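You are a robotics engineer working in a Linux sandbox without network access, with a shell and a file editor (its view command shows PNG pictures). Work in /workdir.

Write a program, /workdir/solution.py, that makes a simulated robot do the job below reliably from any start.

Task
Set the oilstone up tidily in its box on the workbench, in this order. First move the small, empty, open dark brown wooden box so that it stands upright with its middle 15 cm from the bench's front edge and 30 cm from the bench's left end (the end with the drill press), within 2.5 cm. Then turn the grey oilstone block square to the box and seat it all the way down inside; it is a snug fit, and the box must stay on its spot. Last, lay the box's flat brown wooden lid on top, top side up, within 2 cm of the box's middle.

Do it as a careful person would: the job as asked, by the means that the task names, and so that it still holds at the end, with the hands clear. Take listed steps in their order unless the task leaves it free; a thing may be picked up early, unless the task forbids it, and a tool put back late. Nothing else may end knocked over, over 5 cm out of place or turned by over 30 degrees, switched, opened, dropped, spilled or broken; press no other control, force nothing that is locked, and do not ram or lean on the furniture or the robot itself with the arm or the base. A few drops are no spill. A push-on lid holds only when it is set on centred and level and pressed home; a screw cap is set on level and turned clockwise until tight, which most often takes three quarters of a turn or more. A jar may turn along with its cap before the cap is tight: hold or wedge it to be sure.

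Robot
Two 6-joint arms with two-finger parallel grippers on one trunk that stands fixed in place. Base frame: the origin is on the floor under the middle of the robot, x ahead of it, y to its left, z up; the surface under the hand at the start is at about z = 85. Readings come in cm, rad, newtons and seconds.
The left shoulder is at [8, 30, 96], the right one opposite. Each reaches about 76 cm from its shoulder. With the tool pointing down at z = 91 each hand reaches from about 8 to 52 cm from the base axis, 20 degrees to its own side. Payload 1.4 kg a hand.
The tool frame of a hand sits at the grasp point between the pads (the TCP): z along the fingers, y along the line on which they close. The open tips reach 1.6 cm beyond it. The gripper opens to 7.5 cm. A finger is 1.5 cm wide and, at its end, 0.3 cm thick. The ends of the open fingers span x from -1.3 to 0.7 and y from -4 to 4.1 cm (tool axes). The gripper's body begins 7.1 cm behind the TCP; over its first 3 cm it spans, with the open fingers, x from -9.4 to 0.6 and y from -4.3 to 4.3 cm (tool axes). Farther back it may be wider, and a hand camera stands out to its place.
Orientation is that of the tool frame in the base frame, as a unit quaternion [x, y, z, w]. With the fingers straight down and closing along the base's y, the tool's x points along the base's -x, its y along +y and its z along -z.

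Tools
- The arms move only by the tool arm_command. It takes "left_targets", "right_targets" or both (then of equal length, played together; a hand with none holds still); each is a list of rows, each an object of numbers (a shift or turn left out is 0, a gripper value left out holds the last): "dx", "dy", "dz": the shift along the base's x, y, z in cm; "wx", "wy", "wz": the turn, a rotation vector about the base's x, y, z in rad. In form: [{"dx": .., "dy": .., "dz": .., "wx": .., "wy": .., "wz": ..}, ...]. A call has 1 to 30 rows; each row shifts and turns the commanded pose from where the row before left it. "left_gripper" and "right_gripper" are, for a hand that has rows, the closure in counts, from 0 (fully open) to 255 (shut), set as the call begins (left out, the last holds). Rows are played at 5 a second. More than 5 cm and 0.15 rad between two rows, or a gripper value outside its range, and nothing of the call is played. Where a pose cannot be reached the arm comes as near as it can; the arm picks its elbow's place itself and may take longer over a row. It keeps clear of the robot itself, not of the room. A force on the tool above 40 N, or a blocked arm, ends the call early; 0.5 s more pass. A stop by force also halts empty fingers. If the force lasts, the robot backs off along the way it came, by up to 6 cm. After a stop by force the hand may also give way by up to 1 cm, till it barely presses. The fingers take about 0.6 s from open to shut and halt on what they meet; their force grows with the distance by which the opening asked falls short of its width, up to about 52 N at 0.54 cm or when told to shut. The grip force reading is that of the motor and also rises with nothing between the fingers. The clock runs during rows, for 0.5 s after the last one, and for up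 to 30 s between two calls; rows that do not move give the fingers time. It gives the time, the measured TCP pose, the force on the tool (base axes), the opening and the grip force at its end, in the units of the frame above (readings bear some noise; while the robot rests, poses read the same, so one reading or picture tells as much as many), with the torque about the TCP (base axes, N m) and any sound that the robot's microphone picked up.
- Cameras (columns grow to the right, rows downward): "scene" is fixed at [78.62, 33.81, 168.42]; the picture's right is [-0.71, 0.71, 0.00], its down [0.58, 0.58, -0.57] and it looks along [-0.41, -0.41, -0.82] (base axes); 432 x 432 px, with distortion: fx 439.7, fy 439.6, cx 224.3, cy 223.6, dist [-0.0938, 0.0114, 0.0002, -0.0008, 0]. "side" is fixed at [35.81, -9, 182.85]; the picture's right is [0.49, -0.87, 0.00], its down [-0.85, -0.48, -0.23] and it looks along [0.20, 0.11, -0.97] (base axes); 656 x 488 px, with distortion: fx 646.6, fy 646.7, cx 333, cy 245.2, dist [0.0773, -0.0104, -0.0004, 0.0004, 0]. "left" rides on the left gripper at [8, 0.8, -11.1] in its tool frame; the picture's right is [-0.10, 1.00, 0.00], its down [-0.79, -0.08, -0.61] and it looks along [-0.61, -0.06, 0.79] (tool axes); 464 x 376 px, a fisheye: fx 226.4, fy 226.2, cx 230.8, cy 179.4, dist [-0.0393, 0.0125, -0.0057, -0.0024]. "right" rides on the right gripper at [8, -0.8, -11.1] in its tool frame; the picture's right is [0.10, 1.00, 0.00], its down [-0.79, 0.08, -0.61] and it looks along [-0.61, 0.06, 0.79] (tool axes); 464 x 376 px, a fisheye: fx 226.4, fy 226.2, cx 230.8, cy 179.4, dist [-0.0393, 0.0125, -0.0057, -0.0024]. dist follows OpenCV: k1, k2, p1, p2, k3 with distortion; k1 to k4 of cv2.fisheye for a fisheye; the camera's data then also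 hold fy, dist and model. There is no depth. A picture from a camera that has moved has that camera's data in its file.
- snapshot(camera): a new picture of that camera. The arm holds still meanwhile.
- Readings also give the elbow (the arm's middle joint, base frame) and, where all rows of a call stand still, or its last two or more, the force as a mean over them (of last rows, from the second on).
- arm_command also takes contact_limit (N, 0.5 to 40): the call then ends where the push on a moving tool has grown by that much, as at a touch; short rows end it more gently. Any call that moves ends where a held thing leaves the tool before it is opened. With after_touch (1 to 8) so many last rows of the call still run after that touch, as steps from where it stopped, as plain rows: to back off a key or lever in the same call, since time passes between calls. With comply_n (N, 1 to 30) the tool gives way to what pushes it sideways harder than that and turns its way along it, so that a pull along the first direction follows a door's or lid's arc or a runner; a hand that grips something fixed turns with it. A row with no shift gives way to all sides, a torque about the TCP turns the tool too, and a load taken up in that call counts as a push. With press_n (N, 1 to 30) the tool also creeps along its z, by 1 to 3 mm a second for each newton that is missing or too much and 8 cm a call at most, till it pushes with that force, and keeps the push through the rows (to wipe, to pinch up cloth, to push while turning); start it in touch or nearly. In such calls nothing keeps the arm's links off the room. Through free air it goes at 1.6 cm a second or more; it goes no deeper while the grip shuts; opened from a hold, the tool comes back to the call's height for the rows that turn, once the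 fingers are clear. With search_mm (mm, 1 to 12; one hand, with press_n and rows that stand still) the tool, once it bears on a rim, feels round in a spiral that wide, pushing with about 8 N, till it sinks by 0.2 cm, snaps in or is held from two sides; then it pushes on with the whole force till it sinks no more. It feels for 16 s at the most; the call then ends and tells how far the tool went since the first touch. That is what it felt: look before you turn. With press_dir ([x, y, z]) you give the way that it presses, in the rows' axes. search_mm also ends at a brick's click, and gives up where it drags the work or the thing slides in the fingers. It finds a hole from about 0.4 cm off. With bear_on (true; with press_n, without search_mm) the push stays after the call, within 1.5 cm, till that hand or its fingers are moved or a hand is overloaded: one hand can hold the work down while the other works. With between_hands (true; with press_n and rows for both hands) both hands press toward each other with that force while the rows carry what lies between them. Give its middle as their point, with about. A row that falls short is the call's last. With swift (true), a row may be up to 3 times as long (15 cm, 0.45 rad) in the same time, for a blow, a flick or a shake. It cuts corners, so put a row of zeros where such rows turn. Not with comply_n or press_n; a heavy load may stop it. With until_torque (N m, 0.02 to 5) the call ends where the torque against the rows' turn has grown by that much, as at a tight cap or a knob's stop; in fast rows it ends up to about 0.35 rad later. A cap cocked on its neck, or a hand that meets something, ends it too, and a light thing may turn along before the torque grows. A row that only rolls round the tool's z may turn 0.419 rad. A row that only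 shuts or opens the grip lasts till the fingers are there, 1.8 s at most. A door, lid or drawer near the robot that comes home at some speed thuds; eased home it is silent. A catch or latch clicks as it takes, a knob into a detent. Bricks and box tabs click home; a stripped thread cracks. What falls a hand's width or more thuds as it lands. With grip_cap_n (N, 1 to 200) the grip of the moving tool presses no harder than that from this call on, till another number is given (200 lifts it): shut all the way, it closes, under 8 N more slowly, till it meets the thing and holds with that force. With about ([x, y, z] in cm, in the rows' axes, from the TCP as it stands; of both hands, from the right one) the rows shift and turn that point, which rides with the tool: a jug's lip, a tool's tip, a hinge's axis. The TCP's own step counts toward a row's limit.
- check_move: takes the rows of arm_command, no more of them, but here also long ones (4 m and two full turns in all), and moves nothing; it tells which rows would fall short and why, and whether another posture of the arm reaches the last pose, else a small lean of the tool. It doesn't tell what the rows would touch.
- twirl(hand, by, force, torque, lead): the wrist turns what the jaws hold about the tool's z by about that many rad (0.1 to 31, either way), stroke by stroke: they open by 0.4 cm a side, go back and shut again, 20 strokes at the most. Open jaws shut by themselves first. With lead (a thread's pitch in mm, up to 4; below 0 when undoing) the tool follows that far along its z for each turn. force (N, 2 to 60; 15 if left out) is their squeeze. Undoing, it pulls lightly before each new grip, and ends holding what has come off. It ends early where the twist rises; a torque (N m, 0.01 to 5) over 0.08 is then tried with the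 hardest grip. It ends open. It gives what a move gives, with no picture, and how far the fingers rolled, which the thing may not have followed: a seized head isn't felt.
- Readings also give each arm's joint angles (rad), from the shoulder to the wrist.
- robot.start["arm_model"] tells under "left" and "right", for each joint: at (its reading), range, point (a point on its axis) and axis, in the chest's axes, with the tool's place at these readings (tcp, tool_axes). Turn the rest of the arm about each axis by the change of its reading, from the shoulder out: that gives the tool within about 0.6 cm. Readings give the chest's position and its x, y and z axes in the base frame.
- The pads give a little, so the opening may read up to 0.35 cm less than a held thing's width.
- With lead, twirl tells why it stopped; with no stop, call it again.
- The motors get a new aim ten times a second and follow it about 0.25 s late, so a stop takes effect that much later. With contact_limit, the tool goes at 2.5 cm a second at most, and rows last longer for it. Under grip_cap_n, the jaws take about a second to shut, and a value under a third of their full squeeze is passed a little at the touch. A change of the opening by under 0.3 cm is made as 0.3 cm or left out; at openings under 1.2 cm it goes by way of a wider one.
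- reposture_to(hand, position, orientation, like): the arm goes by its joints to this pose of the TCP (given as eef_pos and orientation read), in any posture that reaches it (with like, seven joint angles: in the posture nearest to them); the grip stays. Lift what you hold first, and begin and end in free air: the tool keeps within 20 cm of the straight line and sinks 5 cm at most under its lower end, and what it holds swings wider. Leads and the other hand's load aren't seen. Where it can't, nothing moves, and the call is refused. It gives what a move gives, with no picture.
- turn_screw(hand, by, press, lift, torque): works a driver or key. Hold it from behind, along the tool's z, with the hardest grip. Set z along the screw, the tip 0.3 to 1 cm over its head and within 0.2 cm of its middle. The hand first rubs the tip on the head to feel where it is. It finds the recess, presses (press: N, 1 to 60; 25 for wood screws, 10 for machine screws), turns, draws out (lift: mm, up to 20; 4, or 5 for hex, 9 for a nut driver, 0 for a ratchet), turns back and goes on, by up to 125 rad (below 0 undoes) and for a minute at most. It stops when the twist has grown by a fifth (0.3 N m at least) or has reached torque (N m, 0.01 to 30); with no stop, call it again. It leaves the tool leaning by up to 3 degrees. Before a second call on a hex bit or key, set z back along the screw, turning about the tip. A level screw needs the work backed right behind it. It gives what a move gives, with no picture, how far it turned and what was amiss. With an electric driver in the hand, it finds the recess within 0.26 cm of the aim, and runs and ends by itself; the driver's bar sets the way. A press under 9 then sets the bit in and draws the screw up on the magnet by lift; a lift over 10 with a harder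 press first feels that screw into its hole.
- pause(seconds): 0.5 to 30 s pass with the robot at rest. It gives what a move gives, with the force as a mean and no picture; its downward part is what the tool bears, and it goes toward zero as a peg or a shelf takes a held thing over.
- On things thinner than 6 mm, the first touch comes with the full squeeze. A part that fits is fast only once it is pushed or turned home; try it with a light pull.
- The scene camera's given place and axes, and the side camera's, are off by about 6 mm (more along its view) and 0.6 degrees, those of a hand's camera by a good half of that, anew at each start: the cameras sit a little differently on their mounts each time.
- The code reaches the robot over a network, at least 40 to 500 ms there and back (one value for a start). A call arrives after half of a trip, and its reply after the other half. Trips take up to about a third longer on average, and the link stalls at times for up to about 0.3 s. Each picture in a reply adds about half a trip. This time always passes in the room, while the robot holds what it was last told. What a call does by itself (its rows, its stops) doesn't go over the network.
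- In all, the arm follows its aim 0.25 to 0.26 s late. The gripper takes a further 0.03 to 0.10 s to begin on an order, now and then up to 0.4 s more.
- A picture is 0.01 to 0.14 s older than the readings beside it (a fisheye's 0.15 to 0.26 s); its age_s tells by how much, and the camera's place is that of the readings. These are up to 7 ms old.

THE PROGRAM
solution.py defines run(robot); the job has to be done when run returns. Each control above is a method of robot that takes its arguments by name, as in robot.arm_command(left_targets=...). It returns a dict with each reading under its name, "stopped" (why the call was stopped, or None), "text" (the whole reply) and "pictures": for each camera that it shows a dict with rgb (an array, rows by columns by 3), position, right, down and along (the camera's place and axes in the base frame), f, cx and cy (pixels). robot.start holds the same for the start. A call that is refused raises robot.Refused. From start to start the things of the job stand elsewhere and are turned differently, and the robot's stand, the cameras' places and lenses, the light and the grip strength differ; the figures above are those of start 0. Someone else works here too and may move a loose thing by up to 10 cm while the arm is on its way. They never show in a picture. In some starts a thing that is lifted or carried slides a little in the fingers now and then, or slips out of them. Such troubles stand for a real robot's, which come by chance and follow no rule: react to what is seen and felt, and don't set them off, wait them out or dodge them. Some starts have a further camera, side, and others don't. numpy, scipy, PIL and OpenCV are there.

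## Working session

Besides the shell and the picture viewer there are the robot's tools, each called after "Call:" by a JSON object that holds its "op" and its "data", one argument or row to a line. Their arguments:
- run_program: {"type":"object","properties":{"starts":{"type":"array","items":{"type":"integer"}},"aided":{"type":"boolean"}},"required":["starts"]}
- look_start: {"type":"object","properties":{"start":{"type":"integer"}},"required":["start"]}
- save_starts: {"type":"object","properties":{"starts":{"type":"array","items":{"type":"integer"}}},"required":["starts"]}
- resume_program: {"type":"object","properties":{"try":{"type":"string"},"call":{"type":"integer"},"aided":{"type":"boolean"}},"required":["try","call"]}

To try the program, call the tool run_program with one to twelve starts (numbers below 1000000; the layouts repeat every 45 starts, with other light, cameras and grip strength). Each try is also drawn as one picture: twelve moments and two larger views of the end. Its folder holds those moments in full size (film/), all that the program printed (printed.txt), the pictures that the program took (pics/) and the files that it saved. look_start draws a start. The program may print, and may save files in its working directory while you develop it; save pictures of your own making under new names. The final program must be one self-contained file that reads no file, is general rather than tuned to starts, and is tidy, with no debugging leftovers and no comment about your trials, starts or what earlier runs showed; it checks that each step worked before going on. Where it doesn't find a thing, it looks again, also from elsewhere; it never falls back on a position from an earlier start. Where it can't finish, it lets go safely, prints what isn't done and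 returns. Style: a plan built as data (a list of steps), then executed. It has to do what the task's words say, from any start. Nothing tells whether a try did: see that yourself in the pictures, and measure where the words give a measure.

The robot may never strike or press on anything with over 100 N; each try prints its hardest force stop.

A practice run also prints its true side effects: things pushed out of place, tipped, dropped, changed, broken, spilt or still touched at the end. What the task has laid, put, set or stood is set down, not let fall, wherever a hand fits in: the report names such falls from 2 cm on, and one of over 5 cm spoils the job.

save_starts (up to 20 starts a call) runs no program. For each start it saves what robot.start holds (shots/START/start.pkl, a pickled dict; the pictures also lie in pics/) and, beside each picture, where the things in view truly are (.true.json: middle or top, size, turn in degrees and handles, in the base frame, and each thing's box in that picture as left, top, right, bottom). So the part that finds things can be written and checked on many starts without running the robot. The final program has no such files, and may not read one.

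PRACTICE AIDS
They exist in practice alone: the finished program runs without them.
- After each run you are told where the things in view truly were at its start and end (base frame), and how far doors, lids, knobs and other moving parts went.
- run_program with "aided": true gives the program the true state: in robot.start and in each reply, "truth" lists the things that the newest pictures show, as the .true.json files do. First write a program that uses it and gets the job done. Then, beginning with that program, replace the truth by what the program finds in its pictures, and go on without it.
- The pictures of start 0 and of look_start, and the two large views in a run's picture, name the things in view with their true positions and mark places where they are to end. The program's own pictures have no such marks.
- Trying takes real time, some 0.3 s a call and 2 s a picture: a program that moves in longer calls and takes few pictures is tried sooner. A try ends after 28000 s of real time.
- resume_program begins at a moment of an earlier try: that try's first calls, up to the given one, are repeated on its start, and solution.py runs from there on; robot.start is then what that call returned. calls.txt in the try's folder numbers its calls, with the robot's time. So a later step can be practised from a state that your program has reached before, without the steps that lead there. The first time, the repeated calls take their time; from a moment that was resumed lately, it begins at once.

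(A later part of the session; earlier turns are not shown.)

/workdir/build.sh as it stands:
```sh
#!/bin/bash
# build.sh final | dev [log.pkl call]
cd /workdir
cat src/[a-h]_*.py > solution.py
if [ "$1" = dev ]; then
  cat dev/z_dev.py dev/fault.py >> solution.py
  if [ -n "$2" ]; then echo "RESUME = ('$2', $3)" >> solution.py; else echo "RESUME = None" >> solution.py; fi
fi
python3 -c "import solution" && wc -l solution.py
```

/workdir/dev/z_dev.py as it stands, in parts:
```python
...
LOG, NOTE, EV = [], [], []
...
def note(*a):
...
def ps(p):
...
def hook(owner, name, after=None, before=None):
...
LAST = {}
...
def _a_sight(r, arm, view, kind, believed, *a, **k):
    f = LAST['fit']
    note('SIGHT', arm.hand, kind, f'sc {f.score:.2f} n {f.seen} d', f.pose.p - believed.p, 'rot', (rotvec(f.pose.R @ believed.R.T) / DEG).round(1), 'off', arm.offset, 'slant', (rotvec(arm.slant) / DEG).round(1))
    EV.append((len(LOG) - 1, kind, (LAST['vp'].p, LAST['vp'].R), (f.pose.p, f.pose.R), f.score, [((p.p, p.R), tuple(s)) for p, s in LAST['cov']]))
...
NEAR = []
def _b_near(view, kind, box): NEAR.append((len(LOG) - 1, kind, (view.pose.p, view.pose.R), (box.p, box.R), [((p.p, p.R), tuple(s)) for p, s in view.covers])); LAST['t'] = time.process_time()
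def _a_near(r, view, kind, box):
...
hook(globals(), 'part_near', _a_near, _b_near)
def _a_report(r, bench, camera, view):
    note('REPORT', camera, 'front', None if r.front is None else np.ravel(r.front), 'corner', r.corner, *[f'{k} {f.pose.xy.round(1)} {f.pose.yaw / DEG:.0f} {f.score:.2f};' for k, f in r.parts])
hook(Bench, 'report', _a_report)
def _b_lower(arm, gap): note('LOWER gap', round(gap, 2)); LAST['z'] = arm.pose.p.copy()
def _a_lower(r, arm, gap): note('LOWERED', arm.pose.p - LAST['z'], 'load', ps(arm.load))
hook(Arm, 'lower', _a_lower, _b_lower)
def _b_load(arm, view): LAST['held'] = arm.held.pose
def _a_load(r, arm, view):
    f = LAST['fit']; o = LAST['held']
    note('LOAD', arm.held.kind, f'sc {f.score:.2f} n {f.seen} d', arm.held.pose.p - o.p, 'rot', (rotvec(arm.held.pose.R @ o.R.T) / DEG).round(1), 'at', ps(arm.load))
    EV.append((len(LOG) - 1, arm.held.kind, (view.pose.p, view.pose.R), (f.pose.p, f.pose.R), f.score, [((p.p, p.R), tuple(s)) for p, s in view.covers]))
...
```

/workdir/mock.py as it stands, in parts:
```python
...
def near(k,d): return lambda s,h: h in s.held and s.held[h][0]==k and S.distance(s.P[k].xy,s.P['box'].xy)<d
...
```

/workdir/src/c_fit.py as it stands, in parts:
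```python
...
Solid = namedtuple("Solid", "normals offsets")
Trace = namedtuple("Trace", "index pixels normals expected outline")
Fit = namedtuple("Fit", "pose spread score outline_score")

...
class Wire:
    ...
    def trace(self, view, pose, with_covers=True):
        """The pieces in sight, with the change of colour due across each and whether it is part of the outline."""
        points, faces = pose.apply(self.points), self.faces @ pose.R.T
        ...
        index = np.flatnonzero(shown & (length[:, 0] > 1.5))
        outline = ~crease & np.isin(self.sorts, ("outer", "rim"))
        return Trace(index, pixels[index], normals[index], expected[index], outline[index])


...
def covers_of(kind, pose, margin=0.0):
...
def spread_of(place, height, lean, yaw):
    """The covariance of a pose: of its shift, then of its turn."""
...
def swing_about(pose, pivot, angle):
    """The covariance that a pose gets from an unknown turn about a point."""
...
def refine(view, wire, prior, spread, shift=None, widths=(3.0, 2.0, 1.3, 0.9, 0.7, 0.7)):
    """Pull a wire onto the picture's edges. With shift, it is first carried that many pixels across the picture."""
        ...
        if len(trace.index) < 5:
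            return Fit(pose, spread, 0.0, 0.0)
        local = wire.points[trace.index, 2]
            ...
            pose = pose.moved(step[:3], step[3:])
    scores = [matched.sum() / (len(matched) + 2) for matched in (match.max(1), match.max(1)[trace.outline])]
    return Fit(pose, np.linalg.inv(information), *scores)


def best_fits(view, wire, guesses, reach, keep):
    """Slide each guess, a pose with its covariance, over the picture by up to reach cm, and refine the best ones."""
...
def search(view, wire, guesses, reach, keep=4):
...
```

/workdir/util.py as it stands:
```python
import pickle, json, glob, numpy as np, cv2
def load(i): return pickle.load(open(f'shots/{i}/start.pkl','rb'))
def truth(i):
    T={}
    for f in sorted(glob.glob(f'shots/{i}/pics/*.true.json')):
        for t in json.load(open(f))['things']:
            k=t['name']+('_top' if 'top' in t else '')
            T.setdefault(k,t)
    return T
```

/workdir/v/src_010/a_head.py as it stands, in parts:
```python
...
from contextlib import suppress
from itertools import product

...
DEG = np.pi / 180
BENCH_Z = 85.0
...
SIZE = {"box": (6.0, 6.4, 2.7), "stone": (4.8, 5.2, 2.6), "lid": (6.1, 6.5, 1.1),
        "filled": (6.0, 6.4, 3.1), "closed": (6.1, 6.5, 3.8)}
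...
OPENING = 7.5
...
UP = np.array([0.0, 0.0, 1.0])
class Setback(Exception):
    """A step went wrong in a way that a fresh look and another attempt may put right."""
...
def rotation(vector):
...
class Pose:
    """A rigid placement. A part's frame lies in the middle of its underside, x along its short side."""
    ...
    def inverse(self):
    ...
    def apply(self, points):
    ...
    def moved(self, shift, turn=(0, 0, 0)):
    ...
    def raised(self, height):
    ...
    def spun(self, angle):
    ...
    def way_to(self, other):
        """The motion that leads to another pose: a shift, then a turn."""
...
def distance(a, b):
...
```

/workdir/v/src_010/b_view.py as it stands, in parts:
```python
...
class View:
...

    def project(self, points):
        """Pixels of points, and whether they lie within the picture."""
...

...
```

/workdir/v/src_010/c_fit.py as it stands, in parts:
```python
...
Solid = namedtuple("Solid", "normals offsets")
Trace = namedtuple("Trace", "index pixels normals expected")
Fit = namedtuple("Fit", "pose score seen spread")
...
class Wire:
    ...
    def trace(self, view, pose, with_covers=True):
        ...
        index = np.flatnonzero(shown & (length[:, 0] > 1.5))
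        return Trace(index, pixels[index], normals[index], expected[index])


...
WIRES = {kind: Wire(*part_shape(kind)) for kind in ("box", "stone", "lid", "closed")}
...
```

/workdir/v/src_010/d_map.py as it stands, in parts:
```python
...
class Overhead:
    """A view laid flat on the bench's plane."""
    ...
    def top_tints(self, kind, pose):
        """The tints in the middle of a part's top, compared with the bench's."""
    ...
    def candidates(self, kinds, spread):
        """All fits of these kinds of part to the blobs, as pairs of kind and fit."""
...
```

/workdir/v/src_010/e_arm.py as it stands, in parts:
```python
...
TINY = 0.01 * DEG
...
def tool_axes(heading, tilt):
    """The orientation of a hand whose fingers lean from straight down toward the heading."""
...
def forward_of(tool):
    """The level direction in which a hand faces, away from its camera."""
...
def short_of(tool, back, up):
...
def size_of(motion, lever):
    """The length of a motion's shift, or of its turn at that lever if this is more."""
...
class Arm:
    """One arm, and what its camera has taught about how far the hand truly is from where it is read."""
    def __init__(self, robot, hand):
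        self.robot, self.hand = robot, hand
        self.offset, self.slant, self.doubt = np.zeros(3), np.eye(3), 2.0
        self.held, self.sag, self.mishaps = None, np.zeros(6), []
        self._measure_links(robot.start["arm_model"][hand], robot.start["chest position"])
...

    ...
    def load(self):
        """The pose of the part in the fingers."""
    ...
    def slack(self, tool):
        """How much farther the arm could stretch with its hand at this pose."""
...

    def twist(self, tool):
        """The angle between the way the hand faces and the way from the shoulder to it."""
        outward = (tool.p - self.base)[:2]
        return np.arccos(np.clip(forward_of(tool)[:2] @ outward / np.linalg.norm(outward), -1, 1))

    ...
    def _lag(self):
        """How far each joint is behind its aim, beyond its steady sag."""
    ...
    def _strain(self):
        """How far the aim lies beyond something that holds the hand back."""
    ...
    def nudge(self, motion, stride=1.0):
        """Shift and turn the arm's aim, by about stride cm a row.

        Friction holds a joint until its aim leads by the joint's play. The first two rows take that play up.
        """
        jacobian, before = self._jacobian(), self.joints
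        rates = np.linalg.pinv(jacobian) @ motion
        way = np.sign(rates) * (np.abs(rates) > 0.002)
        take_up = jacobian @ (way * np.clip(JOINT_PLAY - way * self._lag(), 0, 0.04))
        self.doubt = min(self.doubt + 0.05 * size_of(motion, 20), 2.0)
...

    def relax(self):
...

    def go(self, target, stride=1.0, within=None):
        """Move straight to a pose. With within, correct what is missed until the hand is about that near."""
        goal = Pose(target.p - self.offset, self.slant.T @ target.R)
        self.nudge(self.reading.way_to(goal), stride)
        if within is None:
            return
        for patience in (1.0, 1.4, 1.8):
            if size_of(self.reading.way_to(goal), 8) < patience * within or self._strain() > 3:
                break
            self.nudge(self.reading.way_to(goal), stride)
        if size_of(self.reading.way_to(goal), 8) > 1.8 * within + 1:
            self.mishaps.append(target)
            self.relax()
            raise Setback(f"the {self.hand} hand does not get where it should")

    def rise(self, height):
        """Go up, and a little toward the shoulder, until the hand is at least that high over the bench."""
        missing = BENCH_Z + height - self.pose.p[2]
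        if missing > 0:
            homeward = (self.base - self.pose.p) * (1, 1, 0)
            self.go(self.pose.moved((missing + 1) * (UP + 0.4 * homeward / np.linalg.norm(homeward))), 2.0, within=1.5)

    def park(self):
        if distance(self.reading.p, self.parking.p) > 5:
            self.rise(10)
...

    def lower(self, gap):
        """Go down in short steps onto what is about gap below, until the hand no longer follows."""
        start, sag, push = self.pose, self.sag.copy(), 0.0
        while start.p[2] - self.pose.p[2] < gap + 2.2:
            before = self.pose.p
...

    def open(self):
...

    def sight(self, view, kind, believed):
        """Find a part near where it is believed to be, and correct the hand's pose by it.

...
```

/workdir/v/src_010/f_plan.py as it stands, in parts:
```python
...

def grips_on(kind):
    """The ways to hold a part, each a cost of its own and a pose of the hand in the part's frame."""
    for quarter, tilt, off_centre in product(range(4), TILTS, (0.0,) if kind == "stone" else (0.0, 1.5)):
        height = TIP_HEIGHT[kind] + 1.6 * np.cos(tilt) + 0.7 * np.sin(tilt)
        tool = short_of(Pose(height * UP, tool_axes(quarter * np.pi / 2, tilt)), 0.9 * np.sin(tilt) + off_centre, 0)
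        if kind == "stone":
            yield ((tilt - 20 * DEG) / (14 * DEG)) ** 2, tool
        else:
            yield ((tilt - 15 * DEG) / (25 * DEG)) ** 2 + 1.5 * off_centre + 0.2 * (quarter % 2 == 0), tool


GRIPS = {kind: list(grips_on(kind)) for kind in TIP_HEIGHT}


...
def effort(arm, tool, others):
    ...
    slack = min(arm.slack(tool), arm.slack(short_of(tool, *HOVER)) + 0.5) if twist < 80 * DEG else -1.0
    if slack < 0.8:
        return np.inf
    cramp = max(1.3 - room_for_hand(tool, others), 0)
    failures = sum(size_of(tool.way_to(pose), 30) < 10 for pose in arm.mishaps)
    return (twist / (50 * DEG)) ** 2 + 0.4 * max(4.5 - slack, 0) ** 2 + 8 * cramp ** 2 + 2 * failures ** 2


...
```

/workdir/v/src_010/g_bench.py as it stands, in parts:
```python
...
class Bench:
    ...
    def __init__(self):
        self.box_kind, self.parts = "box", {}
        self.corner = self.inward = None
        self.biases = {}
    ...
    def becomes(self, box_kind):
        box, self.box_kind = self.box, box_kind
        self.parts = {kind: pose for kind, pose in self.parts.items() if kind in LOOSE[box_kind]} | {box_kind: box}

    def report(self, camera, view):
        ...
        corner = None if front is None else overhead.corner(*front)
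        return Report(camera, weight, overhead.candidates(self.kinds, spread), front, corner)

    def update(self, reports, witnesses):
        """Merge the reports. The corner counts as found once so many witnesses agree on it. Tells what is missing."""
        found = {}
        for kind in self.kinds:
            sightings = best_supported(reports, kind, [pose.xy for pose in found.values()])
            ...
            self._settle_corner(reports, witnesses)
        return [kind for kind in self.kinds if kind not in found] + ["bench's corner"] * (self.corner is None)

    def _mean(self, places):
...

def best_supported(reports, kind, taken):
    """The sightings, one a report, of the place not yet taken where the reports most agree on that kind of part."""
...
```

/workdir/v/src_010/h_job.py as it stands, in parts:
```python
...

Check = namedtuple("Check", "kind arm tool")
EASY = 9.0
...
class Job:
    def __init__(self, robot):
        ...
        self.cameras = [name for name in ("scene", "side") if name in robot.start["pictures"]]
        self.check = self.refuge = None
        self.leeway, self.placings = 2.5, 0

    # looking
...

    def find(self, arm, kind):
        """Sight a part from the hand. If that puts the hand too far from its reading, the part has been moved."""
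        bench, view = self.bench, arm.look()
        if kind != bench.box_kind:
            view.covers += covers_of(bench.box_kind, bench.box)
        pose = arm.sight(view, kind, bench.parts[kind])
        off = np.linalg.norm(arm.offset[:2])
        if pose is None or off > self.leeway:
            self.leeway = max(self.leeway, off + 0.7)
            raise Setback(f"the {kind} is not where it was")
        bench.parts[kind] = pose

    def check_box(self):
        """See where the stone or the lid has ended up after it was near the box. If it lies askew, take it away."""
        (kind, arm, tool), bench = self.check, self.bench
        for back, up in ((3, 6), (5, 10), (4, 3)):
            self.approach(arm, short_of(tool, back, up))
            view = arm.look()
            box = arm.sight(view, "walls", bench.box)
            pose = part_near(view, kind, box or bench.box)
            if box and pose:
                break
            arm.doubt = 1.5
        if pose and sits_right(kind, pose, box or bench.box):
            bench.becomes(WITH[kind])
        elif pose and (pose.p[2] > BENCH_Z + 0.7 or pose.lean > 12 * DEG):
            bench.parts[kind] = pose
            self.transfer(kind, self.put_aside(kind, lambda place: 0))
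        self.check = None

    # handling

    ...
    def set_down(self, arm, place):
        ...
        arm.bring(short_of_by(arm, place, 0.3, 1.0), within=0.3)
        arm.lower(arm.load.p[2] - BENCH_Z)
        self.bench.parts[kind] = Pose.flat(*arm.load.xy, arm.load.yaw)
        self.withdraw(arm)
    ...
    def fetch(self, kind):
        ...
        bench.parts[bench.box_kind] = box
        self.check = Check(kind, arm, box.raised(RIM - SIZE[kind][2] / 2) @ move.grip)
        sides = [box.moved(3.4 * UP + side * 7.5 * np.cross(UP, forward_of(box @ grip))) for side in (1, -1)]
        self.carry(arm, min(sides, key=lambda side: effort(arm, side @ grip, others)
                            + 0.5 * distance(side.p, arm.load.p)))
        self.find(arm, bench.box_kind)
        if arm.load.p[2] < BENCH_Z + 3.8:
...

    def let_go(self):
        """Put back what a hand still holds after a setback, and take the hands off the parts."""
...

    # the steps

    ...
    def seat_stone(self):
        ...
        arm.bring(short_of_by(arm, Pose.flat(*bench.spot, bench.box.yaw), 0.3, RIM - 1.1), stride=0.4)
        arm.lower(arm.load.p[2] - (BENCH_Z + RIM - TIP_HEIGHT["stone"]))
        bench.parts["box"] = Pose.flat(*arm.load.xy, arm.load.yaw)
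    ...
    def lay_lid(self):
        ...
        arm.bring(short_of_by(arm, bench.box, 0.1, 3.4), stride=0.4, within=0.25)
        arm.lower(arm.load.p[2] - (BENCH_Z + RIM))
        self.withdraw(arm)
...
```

```bash
cd /workdir && cat > edit.py <<'EOF'
def sub(f,a,b):
    f='src/'+f+'.py' if '/' not in f and '.' not in f else f
    s=open(f).read()
    assert s.count(a)==1,(f,a,s.count(a))
    open(f,'w').write(s.replace(a,b))
def between(f,a,b,new):
    f='src/'+f+'.py' if '/' not in f and '.' not in f else f
    s=open(f).read()
    assert s.count(a)==1,(f,a,s.count(a))
    i=s.index(a); j=len(s) if b is None else s.index(b,i)
    open(f,'w').write(s[:i]+new+s[j:])
EOF
python3 - <<'EOF'
from edit import *
f='c_fit'
sub(f,'"index pixels normals expected outline"','"index pixels normals expected"')
sub(f,'"pose spread score outline_score"','"pose spread score"')
sub(f,'''        """The pieces in sight, with the change of colour due across each and whether it is part of the outline."""''',
'''        """The pieces in sight: their pixels, their normals there and the change of colour due across them."""''')
sub(f,'''        outline = ~crease & np.isin(self.sorts, ("outer", "rim"))
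        return Trace(index, pixels[index], normals[index], expected[index], outline[index])''','''        return Trace(index, pixels[index], normals[index], expected[index])''')
sub(f,'Fit(pose, spread, 0.0, 0.0)','Fit(pose, spread, 0.0)')
sub(f,'''    scores = [matched.sum() / (len(matched) + 2) for matched in (match.max(1), match.max(1)[trace.outline])]
    return Fit(pose, np.linalg.inv(information), *scores)''','''    return Fit(pose, np.linalg.inv(information), match.max(1).sum() / (len(local) + 2))''')

f='e_arm'
sub(f,'''    def twist(self, tool):''','''    def homeward(self, tool):
        """The level direction from the hand to the shoulder."""
        return (self.base - tool.p) * (1, 1, 0) / distance(self.base[:2], tool.xy)

    def within_reach(self, tool, slack):
        """The pose drawn toward the shoulder as far as it takes to leave the arm that much slack."""
        poses = (tool.moved(pull * self.homeward(tool)) for pull in np.arange(0, 25, 0.2))
        return next((pose for pose in poses if self.slack(pose) >= slack), tool)

    def twist(self, tool):''')
sub(f,'''        outward = (tool.p - self.base)[:2]
        return np.arccos(np.clip(forward_of(tool)[:2] @ outward / np.linalg.norm(outward), -1, 1))''',
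'''        return np.arccos(np.clip(-forward_of(tool) @ self.homeward(tool), -1, 1))''')
sub(f,'''        Friction holds a joint until its aim leads by the joint's play. The first two rows take that play up.
        """
''','''        Friction holds a joint until its aim leads by the joint's play. The first two rows take that play up.
        A large lag in free air means that the arm has given up part of its aim.
        """
        if self.pose.p[2] > BENCH_Z + 8 and np.abs(self._lag() + self.sag).max() > 0.08:
            self.aim, self.sag = self.reading, np.zeros(6)
''')
between(f,'    def go(self, target','    def park(self)','''    def go(self, target, stride=1.0, within=None):
        """Move straight to a pose. With within, correct what is missed until the hand is about that near."""
        wanted = Pose(target.p - self.offset, self.slant.T @ target.R)
        goal = self.within_reach(wanted, 0.5)
        self.nudge(self.reading.way_to(goal), stride)
        if within is None:
            return
        for patience in (1.0, 1.4, 1.8):
            if size_of(self.reading.way_to(goal), 8) < patience * within or self._strain() > 3:
                break
            self.nudge(self.reading.way_to(goal), stride)
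        if size_of(self.reading.way_to(wanted), 8) > 1.8 * within + 1:
            self.mishaps.append(target)
            self.relax()
            raise Setback(f"the {self.hand} hand does not get where it should")

    def rise(self, height):
        """Go up, and a little toward the shoulder, until the hand is at least that high over the bench."""
        missing = BENCH_Z + height - self.pose.p[2]
        if missing > 0:
            above = self.pose.moved((missing + 1) * (UP + 0.4 * self.homeward(self.pose)))
            self.go(self.within_reach(above, 1.5), stride=2.0, within=1.5)

''')
between(f,'    def sight(self',None,'''    def locate(self, view, kind, believed):
        """Where the picture shows a part that is believed to be at a pose, or None."""
        doubt, ray = self.doubt, (believed.p - view.pose.p) / distance(believed.p, view.pose.p)
        spread = spread_of(doubt, 0.75 * doubt, TINY, 4 * DEG * doubt)
        spread += swing_about(believed, self.pose.p, 2 * DEG * doubt)
        steps = np.linspace(-doubt, doubt, 1 + 2 * int(np.ceil(1.5 * doubt)))
        guesses = [(believed.moved(1.5 * far * ray, 4 * DEG * turn * UP), spread)
                   for far, turn in product(steps, steps)]
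        fit = search(view, WIRES[kind], guesses, 2.25 * doubt)
        return fit.pose if fit.score > (0.38 if kind == "box" else 0.45) else None

    def sight(self, view, kind, believed):
        """Correct the hand's pose by where a part is seen. Gives the part's pose, turned as it is seen to be.

        Gives None if the part is not there, or so far off that it must have been moved.
        """
        seen, tcp = self.locate(view, kind, believed), self.pose.p
        if seen is None:
            return None
        upright = rotation(np.cross(seen.R[:, 2], believed.R[:, 2]))
        offset = self.offset + believed.p - tcp - upright @ (seen.p - tcp)
        if np.linalg.norm(offset) > self.leeway:
            self.leeway += 0.4
            return None
        self.offset, self.slant, self.doubt = offset, upright @ self.slant, 0.3
        self._place(view)
        return believed.spun(Pose(R=believed.R.T @ upright @ seen.R).yaw)


''')
sub(f,'''        self.offset, self.slant, self.doubt = np.zeros(3), np.eye(3), 2.0
''','''        self.offset, self.slant, self.doubt, self.leeway = np.zeros(3), np.eye(3), 2.0, 2.7
''')

f='f_plan'
sub(f,'''    if slack < 0.8:
        return np.inf''','''    if slack < 1.0:
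        return np.inf''')
sub(f,'''    return (twist / (50 * DEG)) ** 2 + 0.4 * max(4.5 - slack, 0) ** 2 + 8 * cramp ** 2 + 2 * failures ** 2''',
'''    stretch = 0.4 * max(4.5 - slack, 0) ** 2 + 2 * max(2.2 - slack, 0) ** 2
    return (twist / (50 * DEG)) ** 2 + stretch + 8 * cramp ** 2 + 2 * failures ** 2''')
between(f,'def grips_on(kind):','GRIPS =','''def grips_on(kind):
    """The ways to hold a part, each a cost of its own and a pose of the hand in the part's frame."""
    for quarter, tilt, unusual in product(range(4), TILTS, (False, True)):
        if kind == "stone":
            cost, tips, back = ((tilt - 20 * DEG) / (14 * DEG)) ** 2 + 6 * unusual, 0.5 * unusual, 0
        else:
            cost = ((tilt - 15 * DEG) / (25 * DEG)) ** 2 + 2.25 * unusual + 0.2 * (quarter % 2 == 0)
            tips, back = 0, 1.5 * unusual
        height = TIP_HEIGHT[kind] + tips + 1.6 * np.cos(tilt) + 0.7 * np.sin(tilt)
        yield cost, short_of(Pose(height * UP, tool_axes(quarter * np.pi / 2, tilt)), 0.9 * np.sin(tilt) + back, 0)


''')

f='g_bench'
sub(f,'''        self.box_kind, self.parts = "box", {}
''','''        self.box_kind, self.next_kind, self.parts = "box", None, {}
''')
sub(f,'''        box, self.box_kind = self.box, box_kind
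''','''        box, self.box_kind, self.next_kind = self.box, box_kind, None
''')
sub(f,'''        return Report(camera, weight, overhead.candidates(self.kinds, spread), front, corner)''',
'''        kinds = self.kinds + ((self.next_kind,) if self.next_kind else ())
        return Report(camera, weight, overhead.candidates(kinds, spread), front, corner)''')
sub(f,'''        """Merge the reports. The corner counts as found once so many witnesses agree on it. Tells what is missing."""
        found = {}
''','''        """Merge the reports and tell what is missing. The corner is found once so many witnesses agree on it."""
        if support(best_supported(reports, self.next_kind)) > support(best_supported(reports, self.box_kind)):
            self.becomes(self.next_kind)
        found = {}
''')
between(f,'def best_supported(',None,'''def support(sightings):
    return sum(seen.report.weight * seen.score for seen in sightings)


def best_supported(reports, kind, taken=()):
    """The sightings, one a report, of the place not yet taken where the reports most agree on that kind of part."""
    sightings = [Sighting(report, fit.score, fit.pose.xy, fit.pose.yaw) for report in reports
                 for seen, fit in report.parts if seen == kind and all(distance(fit.pose.xy, xy) > 4 for xy in taken)]
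    sightings.sort(key=lambda seen: seen.score)
    groups = [{id(seen.report): seen for seen in sightings if distance(seen.xy, centre.xy) < 3.5}.values()
              for centre in sightings]
    return list(max(groups, key=support, default=[]))


def looks_like(overhead, kind, pose):
    """Whether a top at this pose has the stone's grey or the lid's brown, as the case may be."""
    return (overhead.top_tints(kind, pose)[2] < -0.125) == (kind == "stone")


def sits_right(kind, pose, box):
    inside = box.inverse() @ pose
    aside, height = np.linalg.norm(inside.xy), inside.p[2] - SEAT[kind]
    if kind == "stone":
        return aside < 0.5 and abs(height) < 0.35 and inside.lean < 7 * DEG
    return aside < 1.3 and abs(height - 0.2) < 0.7 and inside.lean < 10 * DEG


def is_seated(view, kind, box):
    """Whether a hand's camera sees the stone or the lid in its seat, with the box seen at this pose."""
    view = view.covered(covers_of("box", box))
    seat = box @ Pose(SEAT[kind] * UP)
    fit = search(view, WIRES[kind], [(seat, spread_of(0.1 if kind == "stone" else 0.5, 0.3, 2 * DEG, 3 * DEG))], 0.6)
    return fit.score > 0.5 and sits_right(kind, fit.pose, box) and looks_like(Overhead(view), kind, fit.pose)


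def can_rest(kind, pose, box):
    """Whether a part at this pose touches the bench or the box without sinking into either."""
    edges, box_edges = (at.apply(WIRES[name].points.reshape(-1, 3)) for name, at in ((kind, pose), ("box", box)))
    gap = min(edges[:, 2].min() - BENCH_Z, room_around(box_edges, [(kind, pose)]).min())
    return -0.45 < gap < 0.7


def part_near(views, kind, box):
    """The pose of the stone or the lid, lying anyhow in, on or next to the box, that all views agree on, or None."""
    wire, views = WIRES[kind], [view.covered(covers_of("box", box)) for view in views]
    leans = [np.zeros(3)] + [lean * DEG * rotation(way * np.pi / 4 * UP)[0] for lean in (14, 28) for way in range(8)]
    turns = [box.spun(yaw * DEG).R @ rotation(lean) for yaw in range(0, 180, 15) for lean in leans]
    rim, underside, found = box.p + RIM * UP, Pose(-SIZE[kind][2] / 2 * UP), []
    for view, far in product(views, np.arange(-4.5, 4.6, 1.5)):
        middle = rim + far * (rim - view.pose.p) / distance(rim, view.pose.p)
        guesses = [(Pose(middle, turn) @ underside, spread_of(1, 1, 8 * DEG, 8 * DEG)) for turn in turns]
        for fit in best_fits(view, wire, guesses, 5.5, keep=5):
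            scores = []
            for other in views * 2 * (fit.score > 0.45):
                fit = refine(other, wire, fit.pose, fit.spread + spread_of(0.15, 0.15, 1.5 * DEG, 1.5 * DEG))
                scores.append(fit.score)
            if scores and can_rest(kind, fit.pose, box):
                found.append((np.mean(scores[len(views):]), fit.pose))
    overhead = Overhead(views[0])
    found = [(score, pose) for score, pose in found if score > 0.55 and looks_like(overhead, kind, pose)]
    return max(found, key=lambda item: item[0], default=(0, None))[1]


''')
f='b_view'
sub(f,'''    def project(self, points):''','''    def covered(self, covers):
        """The same view with more things known to stand in the way."""
        view = copy(self)
        view.covers = self.covers + covers
        return view

    def project(self, points):''')
sub('a_head','from itertools import product','from copy import copy\nfrom itertools import product')

f='h_job'
sub(f,'Check = namedtuple("Check", "kind arm tool")','Check = namedtuple("Check", "kind arm")')
sub(f,'''        self.check = self.refuge = None
        self.leeway, self.placings = 2.5, 0
''','''        self.check, self.refuge, self.placings = None, None, 0
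''')
between(f,'    def find(self, arm','    # handling','''    def find(self, arm, kind):
        bench = self.bench
        view = arm.look().covered(covers_of(bench.box_kind, bench.box) if kind != bench.box_kind else [])
        pose = arm.sight(view, kind, bench.parts[kind])
        if pose is None:
            raise Setback(f"the {kind} is not where it was")
        bench.parts[kind] = pose

    def check_box(self):
        """See where the stone or the lid has ended up after it was near the box. If it lies askew, take it away."""
        (kind, arm), bench, views = self.check, self.bench, []
        heading = np.arctan2(*(bench.box.xy - arm.base[:2])[::-1])
        for turn in (0, 30 * DEG, -30 * DEG):
            above = Pose(bench.box.p + 10 * UP, tool_axes(heading + turn, 35 * DEG))
            self.approach(arm, arm.within_reach(short_of(above, 2, 0), 2.5))
            view = arm.look()
            box = arm.locate(view, WITH[kind], bench.box)
            if box and is_seated(view, kind, box):
                self.check = bench.becomes(WITH[kind])
                return
            views += [view] if arm.sight(view, "walls", bench.box) else []
        pose = part_near(views, kind, bench.box) if len(views) > 1 else None
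        if pose and not sits_right(kind, pose, bench.box) and (pose.p[2] > BENCH_Z + 0.7 or pose.lean > 12 * DEG):
            bench.parts[kind] = pose
            self.transfer(kind, self.put_aside(kind, lambda place: 0))
        else:
            bench.next_kind = WITH[kind]
        self.check = None

''')
sub(f,'''        self.check = Check(kind, arm, box.raised(RIM - SIZE[kind][2] / 2) @ move.grip)
        sides = [box.moved(3.4 * UP + side * 7.5 * np.cross(UP, forward_of(box @ grip))) for side in (1, -1)]
        self.carry(arm, min(sides, key=lambda side: effort(arm, side @ grip, others)
                            + 0.5 * distance(side.p, arm.load.p)))
''','''        self.check, ahead = Check(kind, arm), forward_of(box @ grip)
        stops = [box.moved(3.4 * UP + side * np.cross(UP, ahead) - back * ahead)
                 for side, back in product((7.5, -7.5), (0, 1.5, 3))]
        self.carry(arm, min(stops, key=lambda stop: min(effort(arm, stop @ grip, others), 20)
                            + 0.5 * distance(stop.p, arm.load.p) + 2 * distance(stop.p, box.p)))
''')
between(f,'    def let_go(self):','    # the steps','''    def put_back(self, arm):
        arm.relax()
        if arm.load.p[2] < BENCH_Z + 3.5 and distance(arm.load.xy, self.refuge.xy) > 2:
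            arm.go(arm.pose.raised(BENCH_Z + 3.7 - arm.load.p[2]), within=0.5)
        self.set_down(arm, self.refuge)

    def let_go(self):
        """After a setback, put back what a hand still holds, or else set it down on the spot, and open the hand."""
        for arm in self.arms:
            for action in (self.put_back, Arm.set_down_here):
                with suppress(Setback):
                    if arm.held:
                        action(arm)
            if arm.opening < OPENING - 0.3:
                self.withdraw(arm)

    def give_up(self):
        for action in [self.let_go] + [arm.park for arm in self.arms]:
            with suppress(Setback, self.robot.Refused):
                action()

''')
sub(f,'''        arm.lower(arm.load.p[2] - BENCH_Z)
        self.bench.parts[kind] = Pose''','''        arm.lower_onto(BENCH_Z)
        self.bench.parts[kind] = Pose''')
sub(f,'(self.put_back, Arm.set_down_here)','(self.put_back, Arm.lower_onto)')
sub(f,'arm.lower(arm.load.p[2] - (BENCH_Z + RIM - TIP_HEIGHT["stone"]))','arm.lower_onto(BENCH_Z + RIM - TIP_HEIGHT["stone"])')
sub(f,'arm.lower(arm.load.p[2] - (BENCH_Z + RIM))','arm.lower_onto(BENCH_Z + RIM)')
sub(f,'arm.lower_onto(BENCH_Z)','arm.lower_onto()')
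sub(f,'''                self.check = bench.becomes(WITH[kind])
''','''                self.check = None
                bench.becomes(WITH[kind])
''')
sub('e_arm','''    def lower(self, gap):
        """Go down in short steps onto what is about gap below, until the hand no longer follows."""
        start, sag, push = self.pose, self.sag.copy(), 0.0
''','''    def lower_onto(self, level=BENCH_Z):
        """Take the held part down in short steps to about that level, until the hand no longer follows."""
        start, gap, sag, push = self.pose, self.load.p[2] - level, self.sag.copy(), 0.0
''')
# dev hooks
f='dev/z_dev.py'
sub(f,"f'sc {f.score:.2f} n {f.seen} d', f.pose.p - believed.p","f'sc {f.score:.2f} d', f.pose.p - believed.p")
sub(f,"f'sc {f.score:.2f} n {f.seen} d', arm.held","f'sc {f.score:.2f} d', arm.held")
between(f,'def _b_near(','def _a_report','''def _b_near(views, kind, box): NEAR.append((len(LOG) - 1, kind, [((v.pose.p, v.pose.R), [((p.p, p.R), tuple(s)) for p, s in v.covers], v.rgb.sum()) for v in views], (box.p, box.R))); LAST['t'] = time.process_time()
def _a_near(r, views, kind, box):
    note('NEAR', kind, 'None' if r is None else f'{ps(r)} mid {r.apply([0, 0, SIZE[kind][2] / 2])} ok {sits_right(kind, r, box)}', f"cpu {time.process_time() - LAST['t']:.1f}")
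hook(globals(), 'part_near', _a_near, _b_near)
def _b_seated(view, kind, box): LAST['boxsc'] = LAST['fit'].score
def _a_seated(r, view, kind, box):
    f = LAST['fit']; note('SEATED', kind, r, f"whole {LAST['boxsc']:.2f} part {f.score:.2f}", ps(box.inverse() @ f.pose), 'tint', Overhead(view).top_tints(kind, f.pose))
    EV.append((len(LOG) - 1, kind, (view.pose.p, view.pose.R), (f.pose.p, f.pose.R), f.score, [((p.p, p.R), tuple(s)) for p, s in view.covers + covers_of('box', box)]))
hook(globals(), 'is_seated', _a_seated, _b_seated)
''')
between(f,'def _b_lower(','def _b_load','''def _b_lower(arm, level=BENCH_Z): note('LOWER gap', round(arm.load.p[2] - level, 2)); LAST['z'] = arm.pose.p.copy()
def _a_lower(r, arm, *a): note('LOWERED', arm.pose.p - LAST['z'], 'load', ps(arm.load))
hook(Arm, 'lower_onto', _a_lower, _b_lower)
''')
EOF
grep -n "next_kind" src/*; ./build.sh dev; cat t15.py | head -40
```

```text
src/g_bench.py:14:        self.box_kind, self.next_kind, self.parts = "box", None, {}
src/g_bench.py:37:        box, self.box_kind, self.next_kind = self.box, box_kind, None
src/g_bench.py:47:        kinds = self.kinds + ((self.next_kind,) if self.next_kind else ())
src/g_bench.py:52:        if support(best_supported(reports, self.next_kind)) > support(best_supported(reports, self.box_kind)):
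src/g_bench.py:53:            self.becomes(self.next_kind)
src/h_job.py:63:            bench.next_kind = WITH[kind]
1438 solution.py
# offline planner walk-through from the true places
from util import *
import sys,time
exec(''.join(open(f).read() for f in sorted(glob.glob('src/[a-h]_*.py'))))
class Stop(Exception): pass
def one(i):
    class Rb: start=load(i)
    T=truth(i); job=Job(Rb); b=job.bench; t=T['workbench left end_top']['top']
    b.corner=np.array([t[0]+2-15,t[1]-8+30]); b.inward=np.array([1.,0])
    for k,n in (('box','oilstone box'),('stone','oilstone'),('lid','oilstone box lid')): b.parts[k]=Pose.flat(*T[n]['centre'][:2],T[n]['yaw']*DEG)
    out=[]
    def pick(kind,m):
        tool=b.parts[kind]@m.grip; t2=m.target@m.grip
        line=[b.parts[kind].toward(Pose.flat(*m.target.xy,m.target.yaw),s) for s in np.linspace(0,1,20)]
        oth=b.others(kind,*([b.box_kind] if m.target.p[2]>85.5 else []))
        room=min(room_for_part(kind,p,oth).min() for p in line) if oth else 20
        out.append(f"{kind[0]}{m.arm.hand[0].upper()} c{m.cost:.0f} t{180-tool.lean/DEG:.0f} w{m.arm.twist(tool)/DEG:.0f}/{m.arm.twist(t2)/DEG:.0f} s{m.arm.slack(tool):.0f}/{m.arm.slack(t2):.0f}"+(f' OVER{room:.0f}' if room<0.5 else ''))
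        if m.target.p[2]>85.5: b.becomes(WITH[kind]); raise Stop
        b.parts[kind]=m.target; raise Stop
    job.pick=pick; t0=time.time()
    for r in range(8):
        und=[s for s in PLAN if not s.is_done(job)]
        if not und: break
        try: und[0].do(job)
        except Stop: pass
        except Setback as e: out.append(str(e)); break
    return f'{i:2d} '+' | '.join(out)+f' {time.time()-t0:.0f}s'
if __name__=='__main__':
    import multiprocessing as mp
    cv2.setNumThreads(1)
    with mp.Pool(2) as p:
        for l in p.imap(one,range(30)): print(l)
```

```bash
cd /workdir && python3 - <<'EOF'
from edit import *
sub('g_bench','''        return [kind for kind in self.kinds if kind not in found] + ["bench's corner"] * (self.corner is None)
''','''        missing = [kind for kind in self.kinds if kind not in found] + ["bench's corner"] * (self.corner is None)
        self.next_kind = self.next_kind if missing else None
        return missing
''')
EOF
./build.sh dev; export OMP_NUM_THREADS=1; (python3 mock.py 0 plain perch perch2 beside lidoff > v/m1.txt 2>&1 &  python3 mock.py 0 lidlean boxmoved filledmoved noside blind gone > v/m2.txt 2>&1; wait); cut -c1-200 v/m1.txt v/m2.txt
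```

```text
1440 solution.py
== plain
The oilstone is set up in its box.
calls 99
{'box': [-0.2, -0.0, 0.0], 'stone': [-0.2, -0.0, 0.5], 'lid': [-0.2, -0.1, 2.7]}
== perch
Setback: the stone has left the fingers
 pose = part_near(views, kind, bench.box) if len(views) > 1 else None
           ~~~~~~~~~^^^^^^^^^^^^^^^^^^^^^^^^
  File "/workdir/solution.py", line 1378, in g
    r = f(*a, **k)
  File "/workdir/solution.py", line 1037, in part_near
    for other in views * 2 * (fit.score > 0.45):
                 ~~~~~~~~~~^~~~~~~~~~~~~~~~~~~~
TypeError: can't multiply sequence by non-int of type 'numpy.bool'

calls 59
{'box': [-0.2, -0.0, 0.0], 'stone': [0.1, -0.2, 1.7], 'lid': [-5.3, -31.5, 0.0]}
== perch2
Setback: the stone has left the fingers
 pose = part_near(views, kind, bench.box) if len(views) > 1 else None
           ~~~~~~~~~^^^^^^^^^^^^^^^^^^^^^^^^
  File "/workdir/solution.py", line 1378, in g
    r = f(*a, **k)
  File "/workdir/solution.py", line 1037, in part_near
    for other in views * 2 * (fit.score > 0.45):
                 ~~~~~~~~~~^~~~~~~~~~~~~~~~~~~~
TypeError: can't multiply sequence by non-int of type 'numpy.bool'

calls 60
{'box': [-0.2, -0.0, 0.0], 'stone': [0.0, 0.2, 1.7], 'lid': [-5.3, -31.5, 0.0]}
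== beside
Setback: the stone has left the fingers
 pose = part_near(views, kind, bench.box) if len(views) > 1 else None
           ~~~~~~~~~^^^^^^^^^^^^^^^^^^^^^^^^
  File "/workdir/solution.py", line 1378, in g
    r = f(*a, **k)
  File "/workdir/solution.py", line 1037, in part_near
    for other in views * 2 * (fit.score > 0.45):
                 ~~~~~~~~~~^~~~~~~~~~~~~~~~~~~~
TypeError: can't multiply sequence by non-int of type 'numpy.bool'

calls 57
{'box': [-0.2, -0.0, 0.0], 'stone': [5.4, -3.4, 0.0], 'lid': [-5.3, -31.5, 0.0]}
== lidoff
Setback: the lid has left the fingers
 pose = part_near(views, kind, bench.box) if len(views) > 1 else None
           ~~~~~~~~~^^^^^^^^^^^^^^^^^^^^^^^^
  File "/workdir/solution.py", line 1378, in g
    r = f(*a, **k)
  File "/workdir/solution.py", line 1037, in part_near
    for other in views * 2 * (fit.score > 0.45):
                 ~~~~~~~~~~^~~~~~~~~~~~~~~~~~~~
TypeError: can't multiply sequence by non-int of type 'numpy.bool'

calls 96
{'box': [-0.2, -0.0, 0.0], 'stone': [-0.2, -0.0, 0.5], 'lid': [1.5, -0.8, 3.1]}
== lidlean
Setback: the lid has left the fingers
 pose = part_near(views, kind, bench.box) if len(views) > 1 else None
           ~~~~~~~~~^^^^^^^^^^^^^^^^^^^^^^^^
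  File "/workdir/solution.py", line 1378, in g
    r = f(*a, **k)
  File "/workdir/solution.py", line 1037, in part_near
    for other in views * 2 * (fit.score > 0.45):
                 ~~~~~~~~~~^~~~~~~~~~~~~~~~~~~~
TypeError: can't multiply sequence by non-int of type 'numpy.bool'

calls 96
{'box': [-0.2, -0.0, 0.0], 'stone': [-0.2, -0.0, 0.5], 'lid': [3.3, 4.1, 1.4]}
== boxmoved
Setback: the box is not where it was
The oilstone is set up in its box.
calls 165
{'box': [-0.2, 0.4, 0.0], 'stone': [-0.2, 0.4, 0.5], 'lid': [-0.2, 0.3, 2.7]}
== filledmoved
Setback: the filled is not where it was
The oilstone is set up in its box.
calls 166
{'box': [-0.2, 0.4, 0.0], 'stone': [-0.2, 0.4, 0.5], 'lid': [-0.3, 0.3, 2.7]}
== noside
The oilstone is set up in its box.
calls 98
{'box': [-0.2, -0.0, 0.0], 'stone': [-0.2, -0.0, 0.5], 'lid': [-0.2, -0.0, 2.7]}
== blind
The oilstone is set up in its box.
calls 115
{'box': [-0.2, -0.0, 0.0], 'stone': [-0.2, -0.0, 0.5], 'lid': [-0.2, -0.0, 2.7]}
== gone
Setback: not found: lid
Setback: not found: lid
Setback: not found: lid
Setback: not found: lid
Setback: not found: lid
Setback: not found: lid
Setback: not found: lid
Setback: not found: lid
Setback: not found: lid
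Setback: not found: lid
Setback: not found: lid
Setback: not found: lid
Setback: not found: lid
Setback: not found: lid
Setback: not found: lid
Not done: put the box on its spot; seat the stone in the box; lay the lid on top
calls 214
{'box': [-0.3, 0.2, 0.0], 'stone': [-3.0, 26.7, 0.0], 'lid': [-5.3, -31.5, 0.0]}
```

```bash
cd /workdir && OMP_NUM_THREADS=1 python3 t15.py
```

```text
 0 bR c1 t40 w1/16 s6/5 | sL c4 t45 w40/11 s16/4 | lR c1 t40 w19/16 s19/4 0s
 1 bR c8 t50 w25/11 s2/13 | bL c1 t35 w13/3 s8/5 | sL c4 t45 w29/3 s20/5 | lR c1 t25 w26/16 s6/6 | lL c1 t35 w8/3 s5/5 2s
 2 bR c2 t45 w43/16 s5/7 | sL c4 t45 w41/11 s14/4 | lR c1 t40 w16/16 s23/4 0s
 3 bL c5 t50 w5/3 s4/13 | sL c4 t45 w47/3 s15/5 | lR c2 t35 w22/35 s7/5 | lL c1 t35 w33/3 s7/5 1s
 4 bR c6 t50 w1/5 s5/3 | sL c9 t25 w21/48 s4/7 | sL c8 t50 w42/28 s15/2 | lR c7 t50 w32/5 s5/2 1s
 5 bR c3 t50 w20/9 s10/3 | sL c3 t40 w48/21 s6/5 | lR c6 t50 w37/9 s22/3 0s
 6 bR c1 t40 w0/16 s6/5 | sL c4 t45 w37/11 s17/4 | lR c2 t40 w31/16 s18/4 0s
 7 bR c1 t40 w24/16 s8/5 | sL c4 t45 w52/11 s10/4 | lR c1 t40 w19/16 s16/4 0s
 8 bR c2 t50 w13/19 s6/5 | sL c7 t50 w41/13 s18/2 | lR c4 t45 w21/19 s14/2 0s
 9 bR c4 t45 w5/34 s10/5 | sL c5 t50 w13/29 s19/4 | lR c3 t45 w39/34 s14/4 0s
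10 bL c1 t35 w37/1 s4/10 | sL c1 t35 w17/1 s6/5 | lL c5 t50 w24/1 s3/16 0s
11 bR c7 t50 w23/28 s6/5 | sL c5 t45 w3/34 s16/3 | lR c5 t45 w50/28 s12/2 0s
12 bR c2 t45 w15/12 s10/4 | sL c2 t40 w2/16 s16/4 | lR c2 t45 w34/12 s24/4 0s
13 bR c6 t50 w46/15 s4/4 | sL c6 t50 w36/18 s18/4 | lR c8 t50 w17/15 s11/3 0s
14 bR c1 t40 w10/26 s11/4 | sL c3 t40 w19/1 s18/3 | lL c1 t35 w15/1 s6/6 0s
15 bR c2 t50 w3/19 s11/4 | sL c7 t50 w32/13 s14/2 | lR c5 t45 w34/19 s19/2 0s
16 bR c2 t50 w16/19 s9/5 | sL c7 t50 w10/13 s12/2 | lR c5 t45 w41/19 s12/2 0s
17 bR c1 t45 w3/8 s6/4 | sL c5 t50 w5/36 s26/5 | lL c3 t45 w11/55 s7/5 0s
18 bR c5 t45 w34/34 s6/5 | sL c5 t50 w23/29 s12/4 | lR c3 t45 w40/34 s11/4 0s
19 bR c4 t50 w21/19 s7/3 | sL c1 t35 w0/11 s9/4 | lL c4 t45 w45/11 s3/13 0s
20 bR c2 t40 w34/16 s9/5 | sL c3 t45 w2/11 s20/4 | lR c1 t40 w16/16 s11/4 0s
21 bR c3 t45 w38/12 s4/4 | sL c2 t40 w2/16 s13/4 | lL c2 t40 w25/16 s5/9 0s
22 bR c1 t40 w6/16 s10/5 | sL c3 t45 w25/11 s18/4 | lR c2 t40 w55/16 s15/4 0s
23 bR c3 t40 w54/19 s5/5 | sL c1 t30 w15/4 s22/5 | lR c1 t40 w6/19 s15/5 0s
24 bR c2 t50 w29/1 s9/5 | sL c15 t40 w31/41 s3/12 | sR c11 t55 w22/1 s5/3 | lR c3 t45 w34/1 s4/3 1s
25 bL c2 t45 w24/1 s4/14 | sL c3 t35 w58/1 s13/5 | lL c2 t45 w17/1 s4/14 0s
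26 bR c0 t30 w2/13 s5/5 | sL c2 t35 w48/9 s14/4 | lR c1 t30 w3/13 s11/4 0s
27 bL c4 t50 w55/21 s5/15 | sL c3 t40 w35/21 s11/5 | lR c5 t50 w2/9 s18/3 0s
28 bR c4 t50 w1/36 s5/10 | bL c2 t40 w32/18 s9/5 | sL c5 t50 w11/18 s12/4 | lR c8 t50 w33/15 s16/3 2s
29 bR c6 t50 w35/28 s5/5 | sL c5 t45 w10/34 s11/3 | lR c4 t45 w28/28 s16/2 0s
```

```bash
cd /workdir && python3 - <<'EOF'
from edit import *
between('g_bench','''        for fit in best_fits(view, wire, guesses, 5.5, keep=5):''','    overhead = Overhead(views[0])','''        for fit in best_fits(view, wire, guesses, 5.5, keep=5):
            if fit.score > 0.45:
                scores = []
                for other in views * 2:
                    fit = refine(other, wire, fit.pose, fit.spread + spread_of(0.15, 0.15, 1.5 * DEG, 1.5 * DEG))
                    scores.append(fit.score)
                found += [(np.mean(scores[len(views):]), fit.pose)] * bool(can_rest(kind, fit.pose, box))
''')
EOF
./build.sh dev; export OMP_NUM_THREADS=1; (python3 mock.py 0 perch perch2 beside > v/m1.txt 2>&1 &  python3 mock.py 0 lidoff lidlean > v/m2.txt 2>&1; wait); cut -c1-200 v/m1.txt v/m2.txt; grep -h -E "NEAR|SEATED" runs/mock_{perch,perch2,beside,lidoff,lidlean}/notes.txt | cut -c1-170
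```

```text
1440 solution.py
== perch
Setback: the stone has left the fingers
The oilstone is set up in its box.
calls 151
{'box': [-0.2, -0.0, 0.0], 'stone': [-0.2, -0.0, 0.5], 'lid': [-0.2, -0.1, 2.7]}
== perch2
Setback: the stone has left the fingers
Setback: the stone is not where it was
Setback: the stone is not where it was
The oilstone is set up in its box.
calls 171
{'box': [-0.2, -0.0, 0.0], 'stone': [-0.2, -0.0, 0.5], 'lid': [-0.2, -0.1, 2.7]}
== beside
Setback: the stone has left the fingers
The oilstone is set up in its box.
calls 125
{'box': [-0.2, -0.0, 0.0], 'stone': [-0.2, -0.0, 0.5], 'lid': [-0.2, -0.1, 2.7]}
== lidoff
Setback: the lid has left the fingers
The oilstone is set up in its box.
calls 153
{'box': [-0.2, -0.0, 0.0], 'stone': [-0.2, -0.0, 0.5], 'lid': [-0.3, 0.0, 2.7]}
== lidlean
Setback: the lid has left the fingers
Setback: the lid is not where it was
Setback: the lid is not where it was
Setback: the lid is not where it was
Setback: the lid is not where it was
Setback: the lid is not where it was
Setback: the lid is not where it was
Setback: the lid is not where it was
Setback: the lid is not where it was
Setback: the lid is not where it was
Setback: the lid is not where it was
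Setback: the lid is not where it was
Setback: the lid is not where it was
Not done: lay the lid on top
calls 202
{'box': [-0.2, -0.0, 0.0], 'stone': [-0.2, -0.0, 0.5], 'lid': [3.3, 4.1, 1.4]}
[53] SEATED stone False whole 0.60 part 0.27 [0.01 0.32 0.65] y-0.2 l5.0 tint [-0.18 -0.62 -0.23]
[58] SEATED stone False whole 0.48 part 0.25 [0.02 0.12 0.92] y-4.7 l1.4 tint [-0.18 -0.62 -0.23]
[58] NEAR stone [55.02  2.69 86.65] y139.5 l29.6 mid [54.51  3.08 87.78] ok False cpu 6.5
[115] SEATED stone True whole 0.91 part 0.78 [-0.01  0.    0.49] y0.0 l0.2 tint [-0.18 -0.63 -0.22]
[147] SEATED lid True whole 0.79 part 0.81 [0.03 0.25 2.85] y-0.3 l0.9 tint [-0.52 -0.42 -0.07]
[53] SEATED stone False whole 0.60 part 0.33 [-0.02 -0.08  1.09] y-1.8 l0.5 tint [-0.18 -0.62 -0.23]
[55] SEATED stone False whole 0.45 part 0.14 [-0.03  0.06  0.1 ] y4.0 l1.1 tint [-0.18 -0.62 -0.23]
[57] SEATED stone False whole 0.50 part 0.36 [0.04 0.03 0.07] y1.0 l1.3 tint [-0.54 -0.63 -0.23]
[57] NEAR stone [54.99  3.2  86.68] y139.9 l24.0 mid [54.66  2.79 87.87] ok False cpu 5.4
[63] SEATED stone False whole 0.61 part 0.37 [-0.04 -0.15  1.06] y-0.3 l0.8 tint [-0.19 -0.62 -0.23]
[65] SEATED stone False whole 0.51 part 0.11 [ 0.01  0.03 -0.04] y-0.2 l0.3 tint [-0.18 -0.62 -0.23]
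[68] SEATED stone False whole 0.49 part 0.25 [-0.   -0.02  0.55] y1.0 l0.4 tint [-0.52 -0.62 -0.22]
[68] NEAR stone [54.99  3.21 86.7 ] y139.9 l24.1 mid [54.65  2.8  87.89] ok False cpu 5.8
[74] SEATED stone False whole 0.61 part 0.28 [-0.02 -0.12  1.03] y-0.3 l2.6 tint [-0.19 -0.61 -0.22]
[76] SEATED stone False whole 0.50 part 0.12 [0.01 0.   0.11] y0.7 l2.0 tint [-0.19 -0.62 -0.22]
[78] SEATED stone False whole 0.50 part 0.24 [-0.01 -0.35 -0.07] y6.5 l2.3 tint [-0.53 -0.62 -0.23]
[78] NEAR stone [55.    2.98 86.36] y139.6 l28.3 mid [54.63  2.48 87.5 ] ok False cpu 5.5
[135] SEATED stone True whole 0.91 part 0.79 [-0.01 -0.    0.49] y0.1 l0.2 tint [-0.18 -0.62 -0.23]
[167] SEATED lid True whole 0.79 part 0.83 [0.03 0.26 2.85] y-0.2 l1.0 tint [-0.52 -0.42 -0.06]
[50] SEATED stone False whole 0.70 part 0.42 [ 0.2  -0.03  0.33] y-0.9 l0.7 tint [-1.47 -0.36  0.01]
[52] SEATED stone False whole 0.69 part 0.44 [ 0.12 -0.07  0.52] y-3.3 l4.6 tint [-1.32 -0.36  0.  ]
[54] SEATED stone False whole 0.62 part 0.45 [0.01 0.   0.35] y0.9 l3.8 tint [-1.36 -0.35  0.01]
[54] NEAR stone [60.38 -0.43 84.91] y151.2 l0.5 mid [60.4  -0.44 86.21] ok False cpu 6.9
[89] SEATED stone True whole 0.91 part 0.79 [-0.01 -0.    0.49] y0.2 l0.1 tint [-0.19 -0.62 -0.22]
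[121] SEATED lid True whole 0.80 part 0.82 [0.03 0.25 2.85] y-0.3 l0.9 tint [-0.52 -0.42 -0.06]
[63] SEATED stone True whole 0.91 part 0.79 [0.01 0.01 0.5 ] y0.0 l0.2 tint [-0.18 -0.62 -0.23]
[90] SEATED lid False whole 0.61 part 0.42 [0.01 0.05 2.98] y-0.6 l5.5 tint [-0.51 -0.44 -0.07]
[92] SEATED lid False whole 0.45 part 0.43 [-0.04  1.12  2.82] y0.3 l0.9 tint [-0.52 -0.43 -0.06]
[95] NEAR lid [56.51  2.21 88.09] y151.6 l0.2 mid [56.51  2.21 88.64] ok False cpu 6.9
[149] SEATED lid True whole 0.78 part 0.80 [0.21 0.02 2.81] y0.0 l1.0 tint [-0.52 -0.43 -0.07]
[63] SEATED stone True whole 0.91 part 0.77 [-0.02 -0.01  0.48] y0.1 l0.1 tint [-0.18 -0.62 -0.23]
[90] SEATED lid False whole 0.69 part 0.69 [ 0.01 -0.07  2.67] y-0.5 l0.5 tint [-0.18 -0.62 -0.22]
[92] SEATED lid False whole 0.72 part 0.77 [-0.05 -1.17  1.87] y-0.5 l3.4 tint [-0.19 -0.61 -0.22]
[95] SEATED lid False whole 0.66 part 0.61 [-0.15 -0.39  2.56] y-2.3 l4.1 tint [-0.18 -0.62 -0.23]
[95] NEAR lid None cpu 6.8
```

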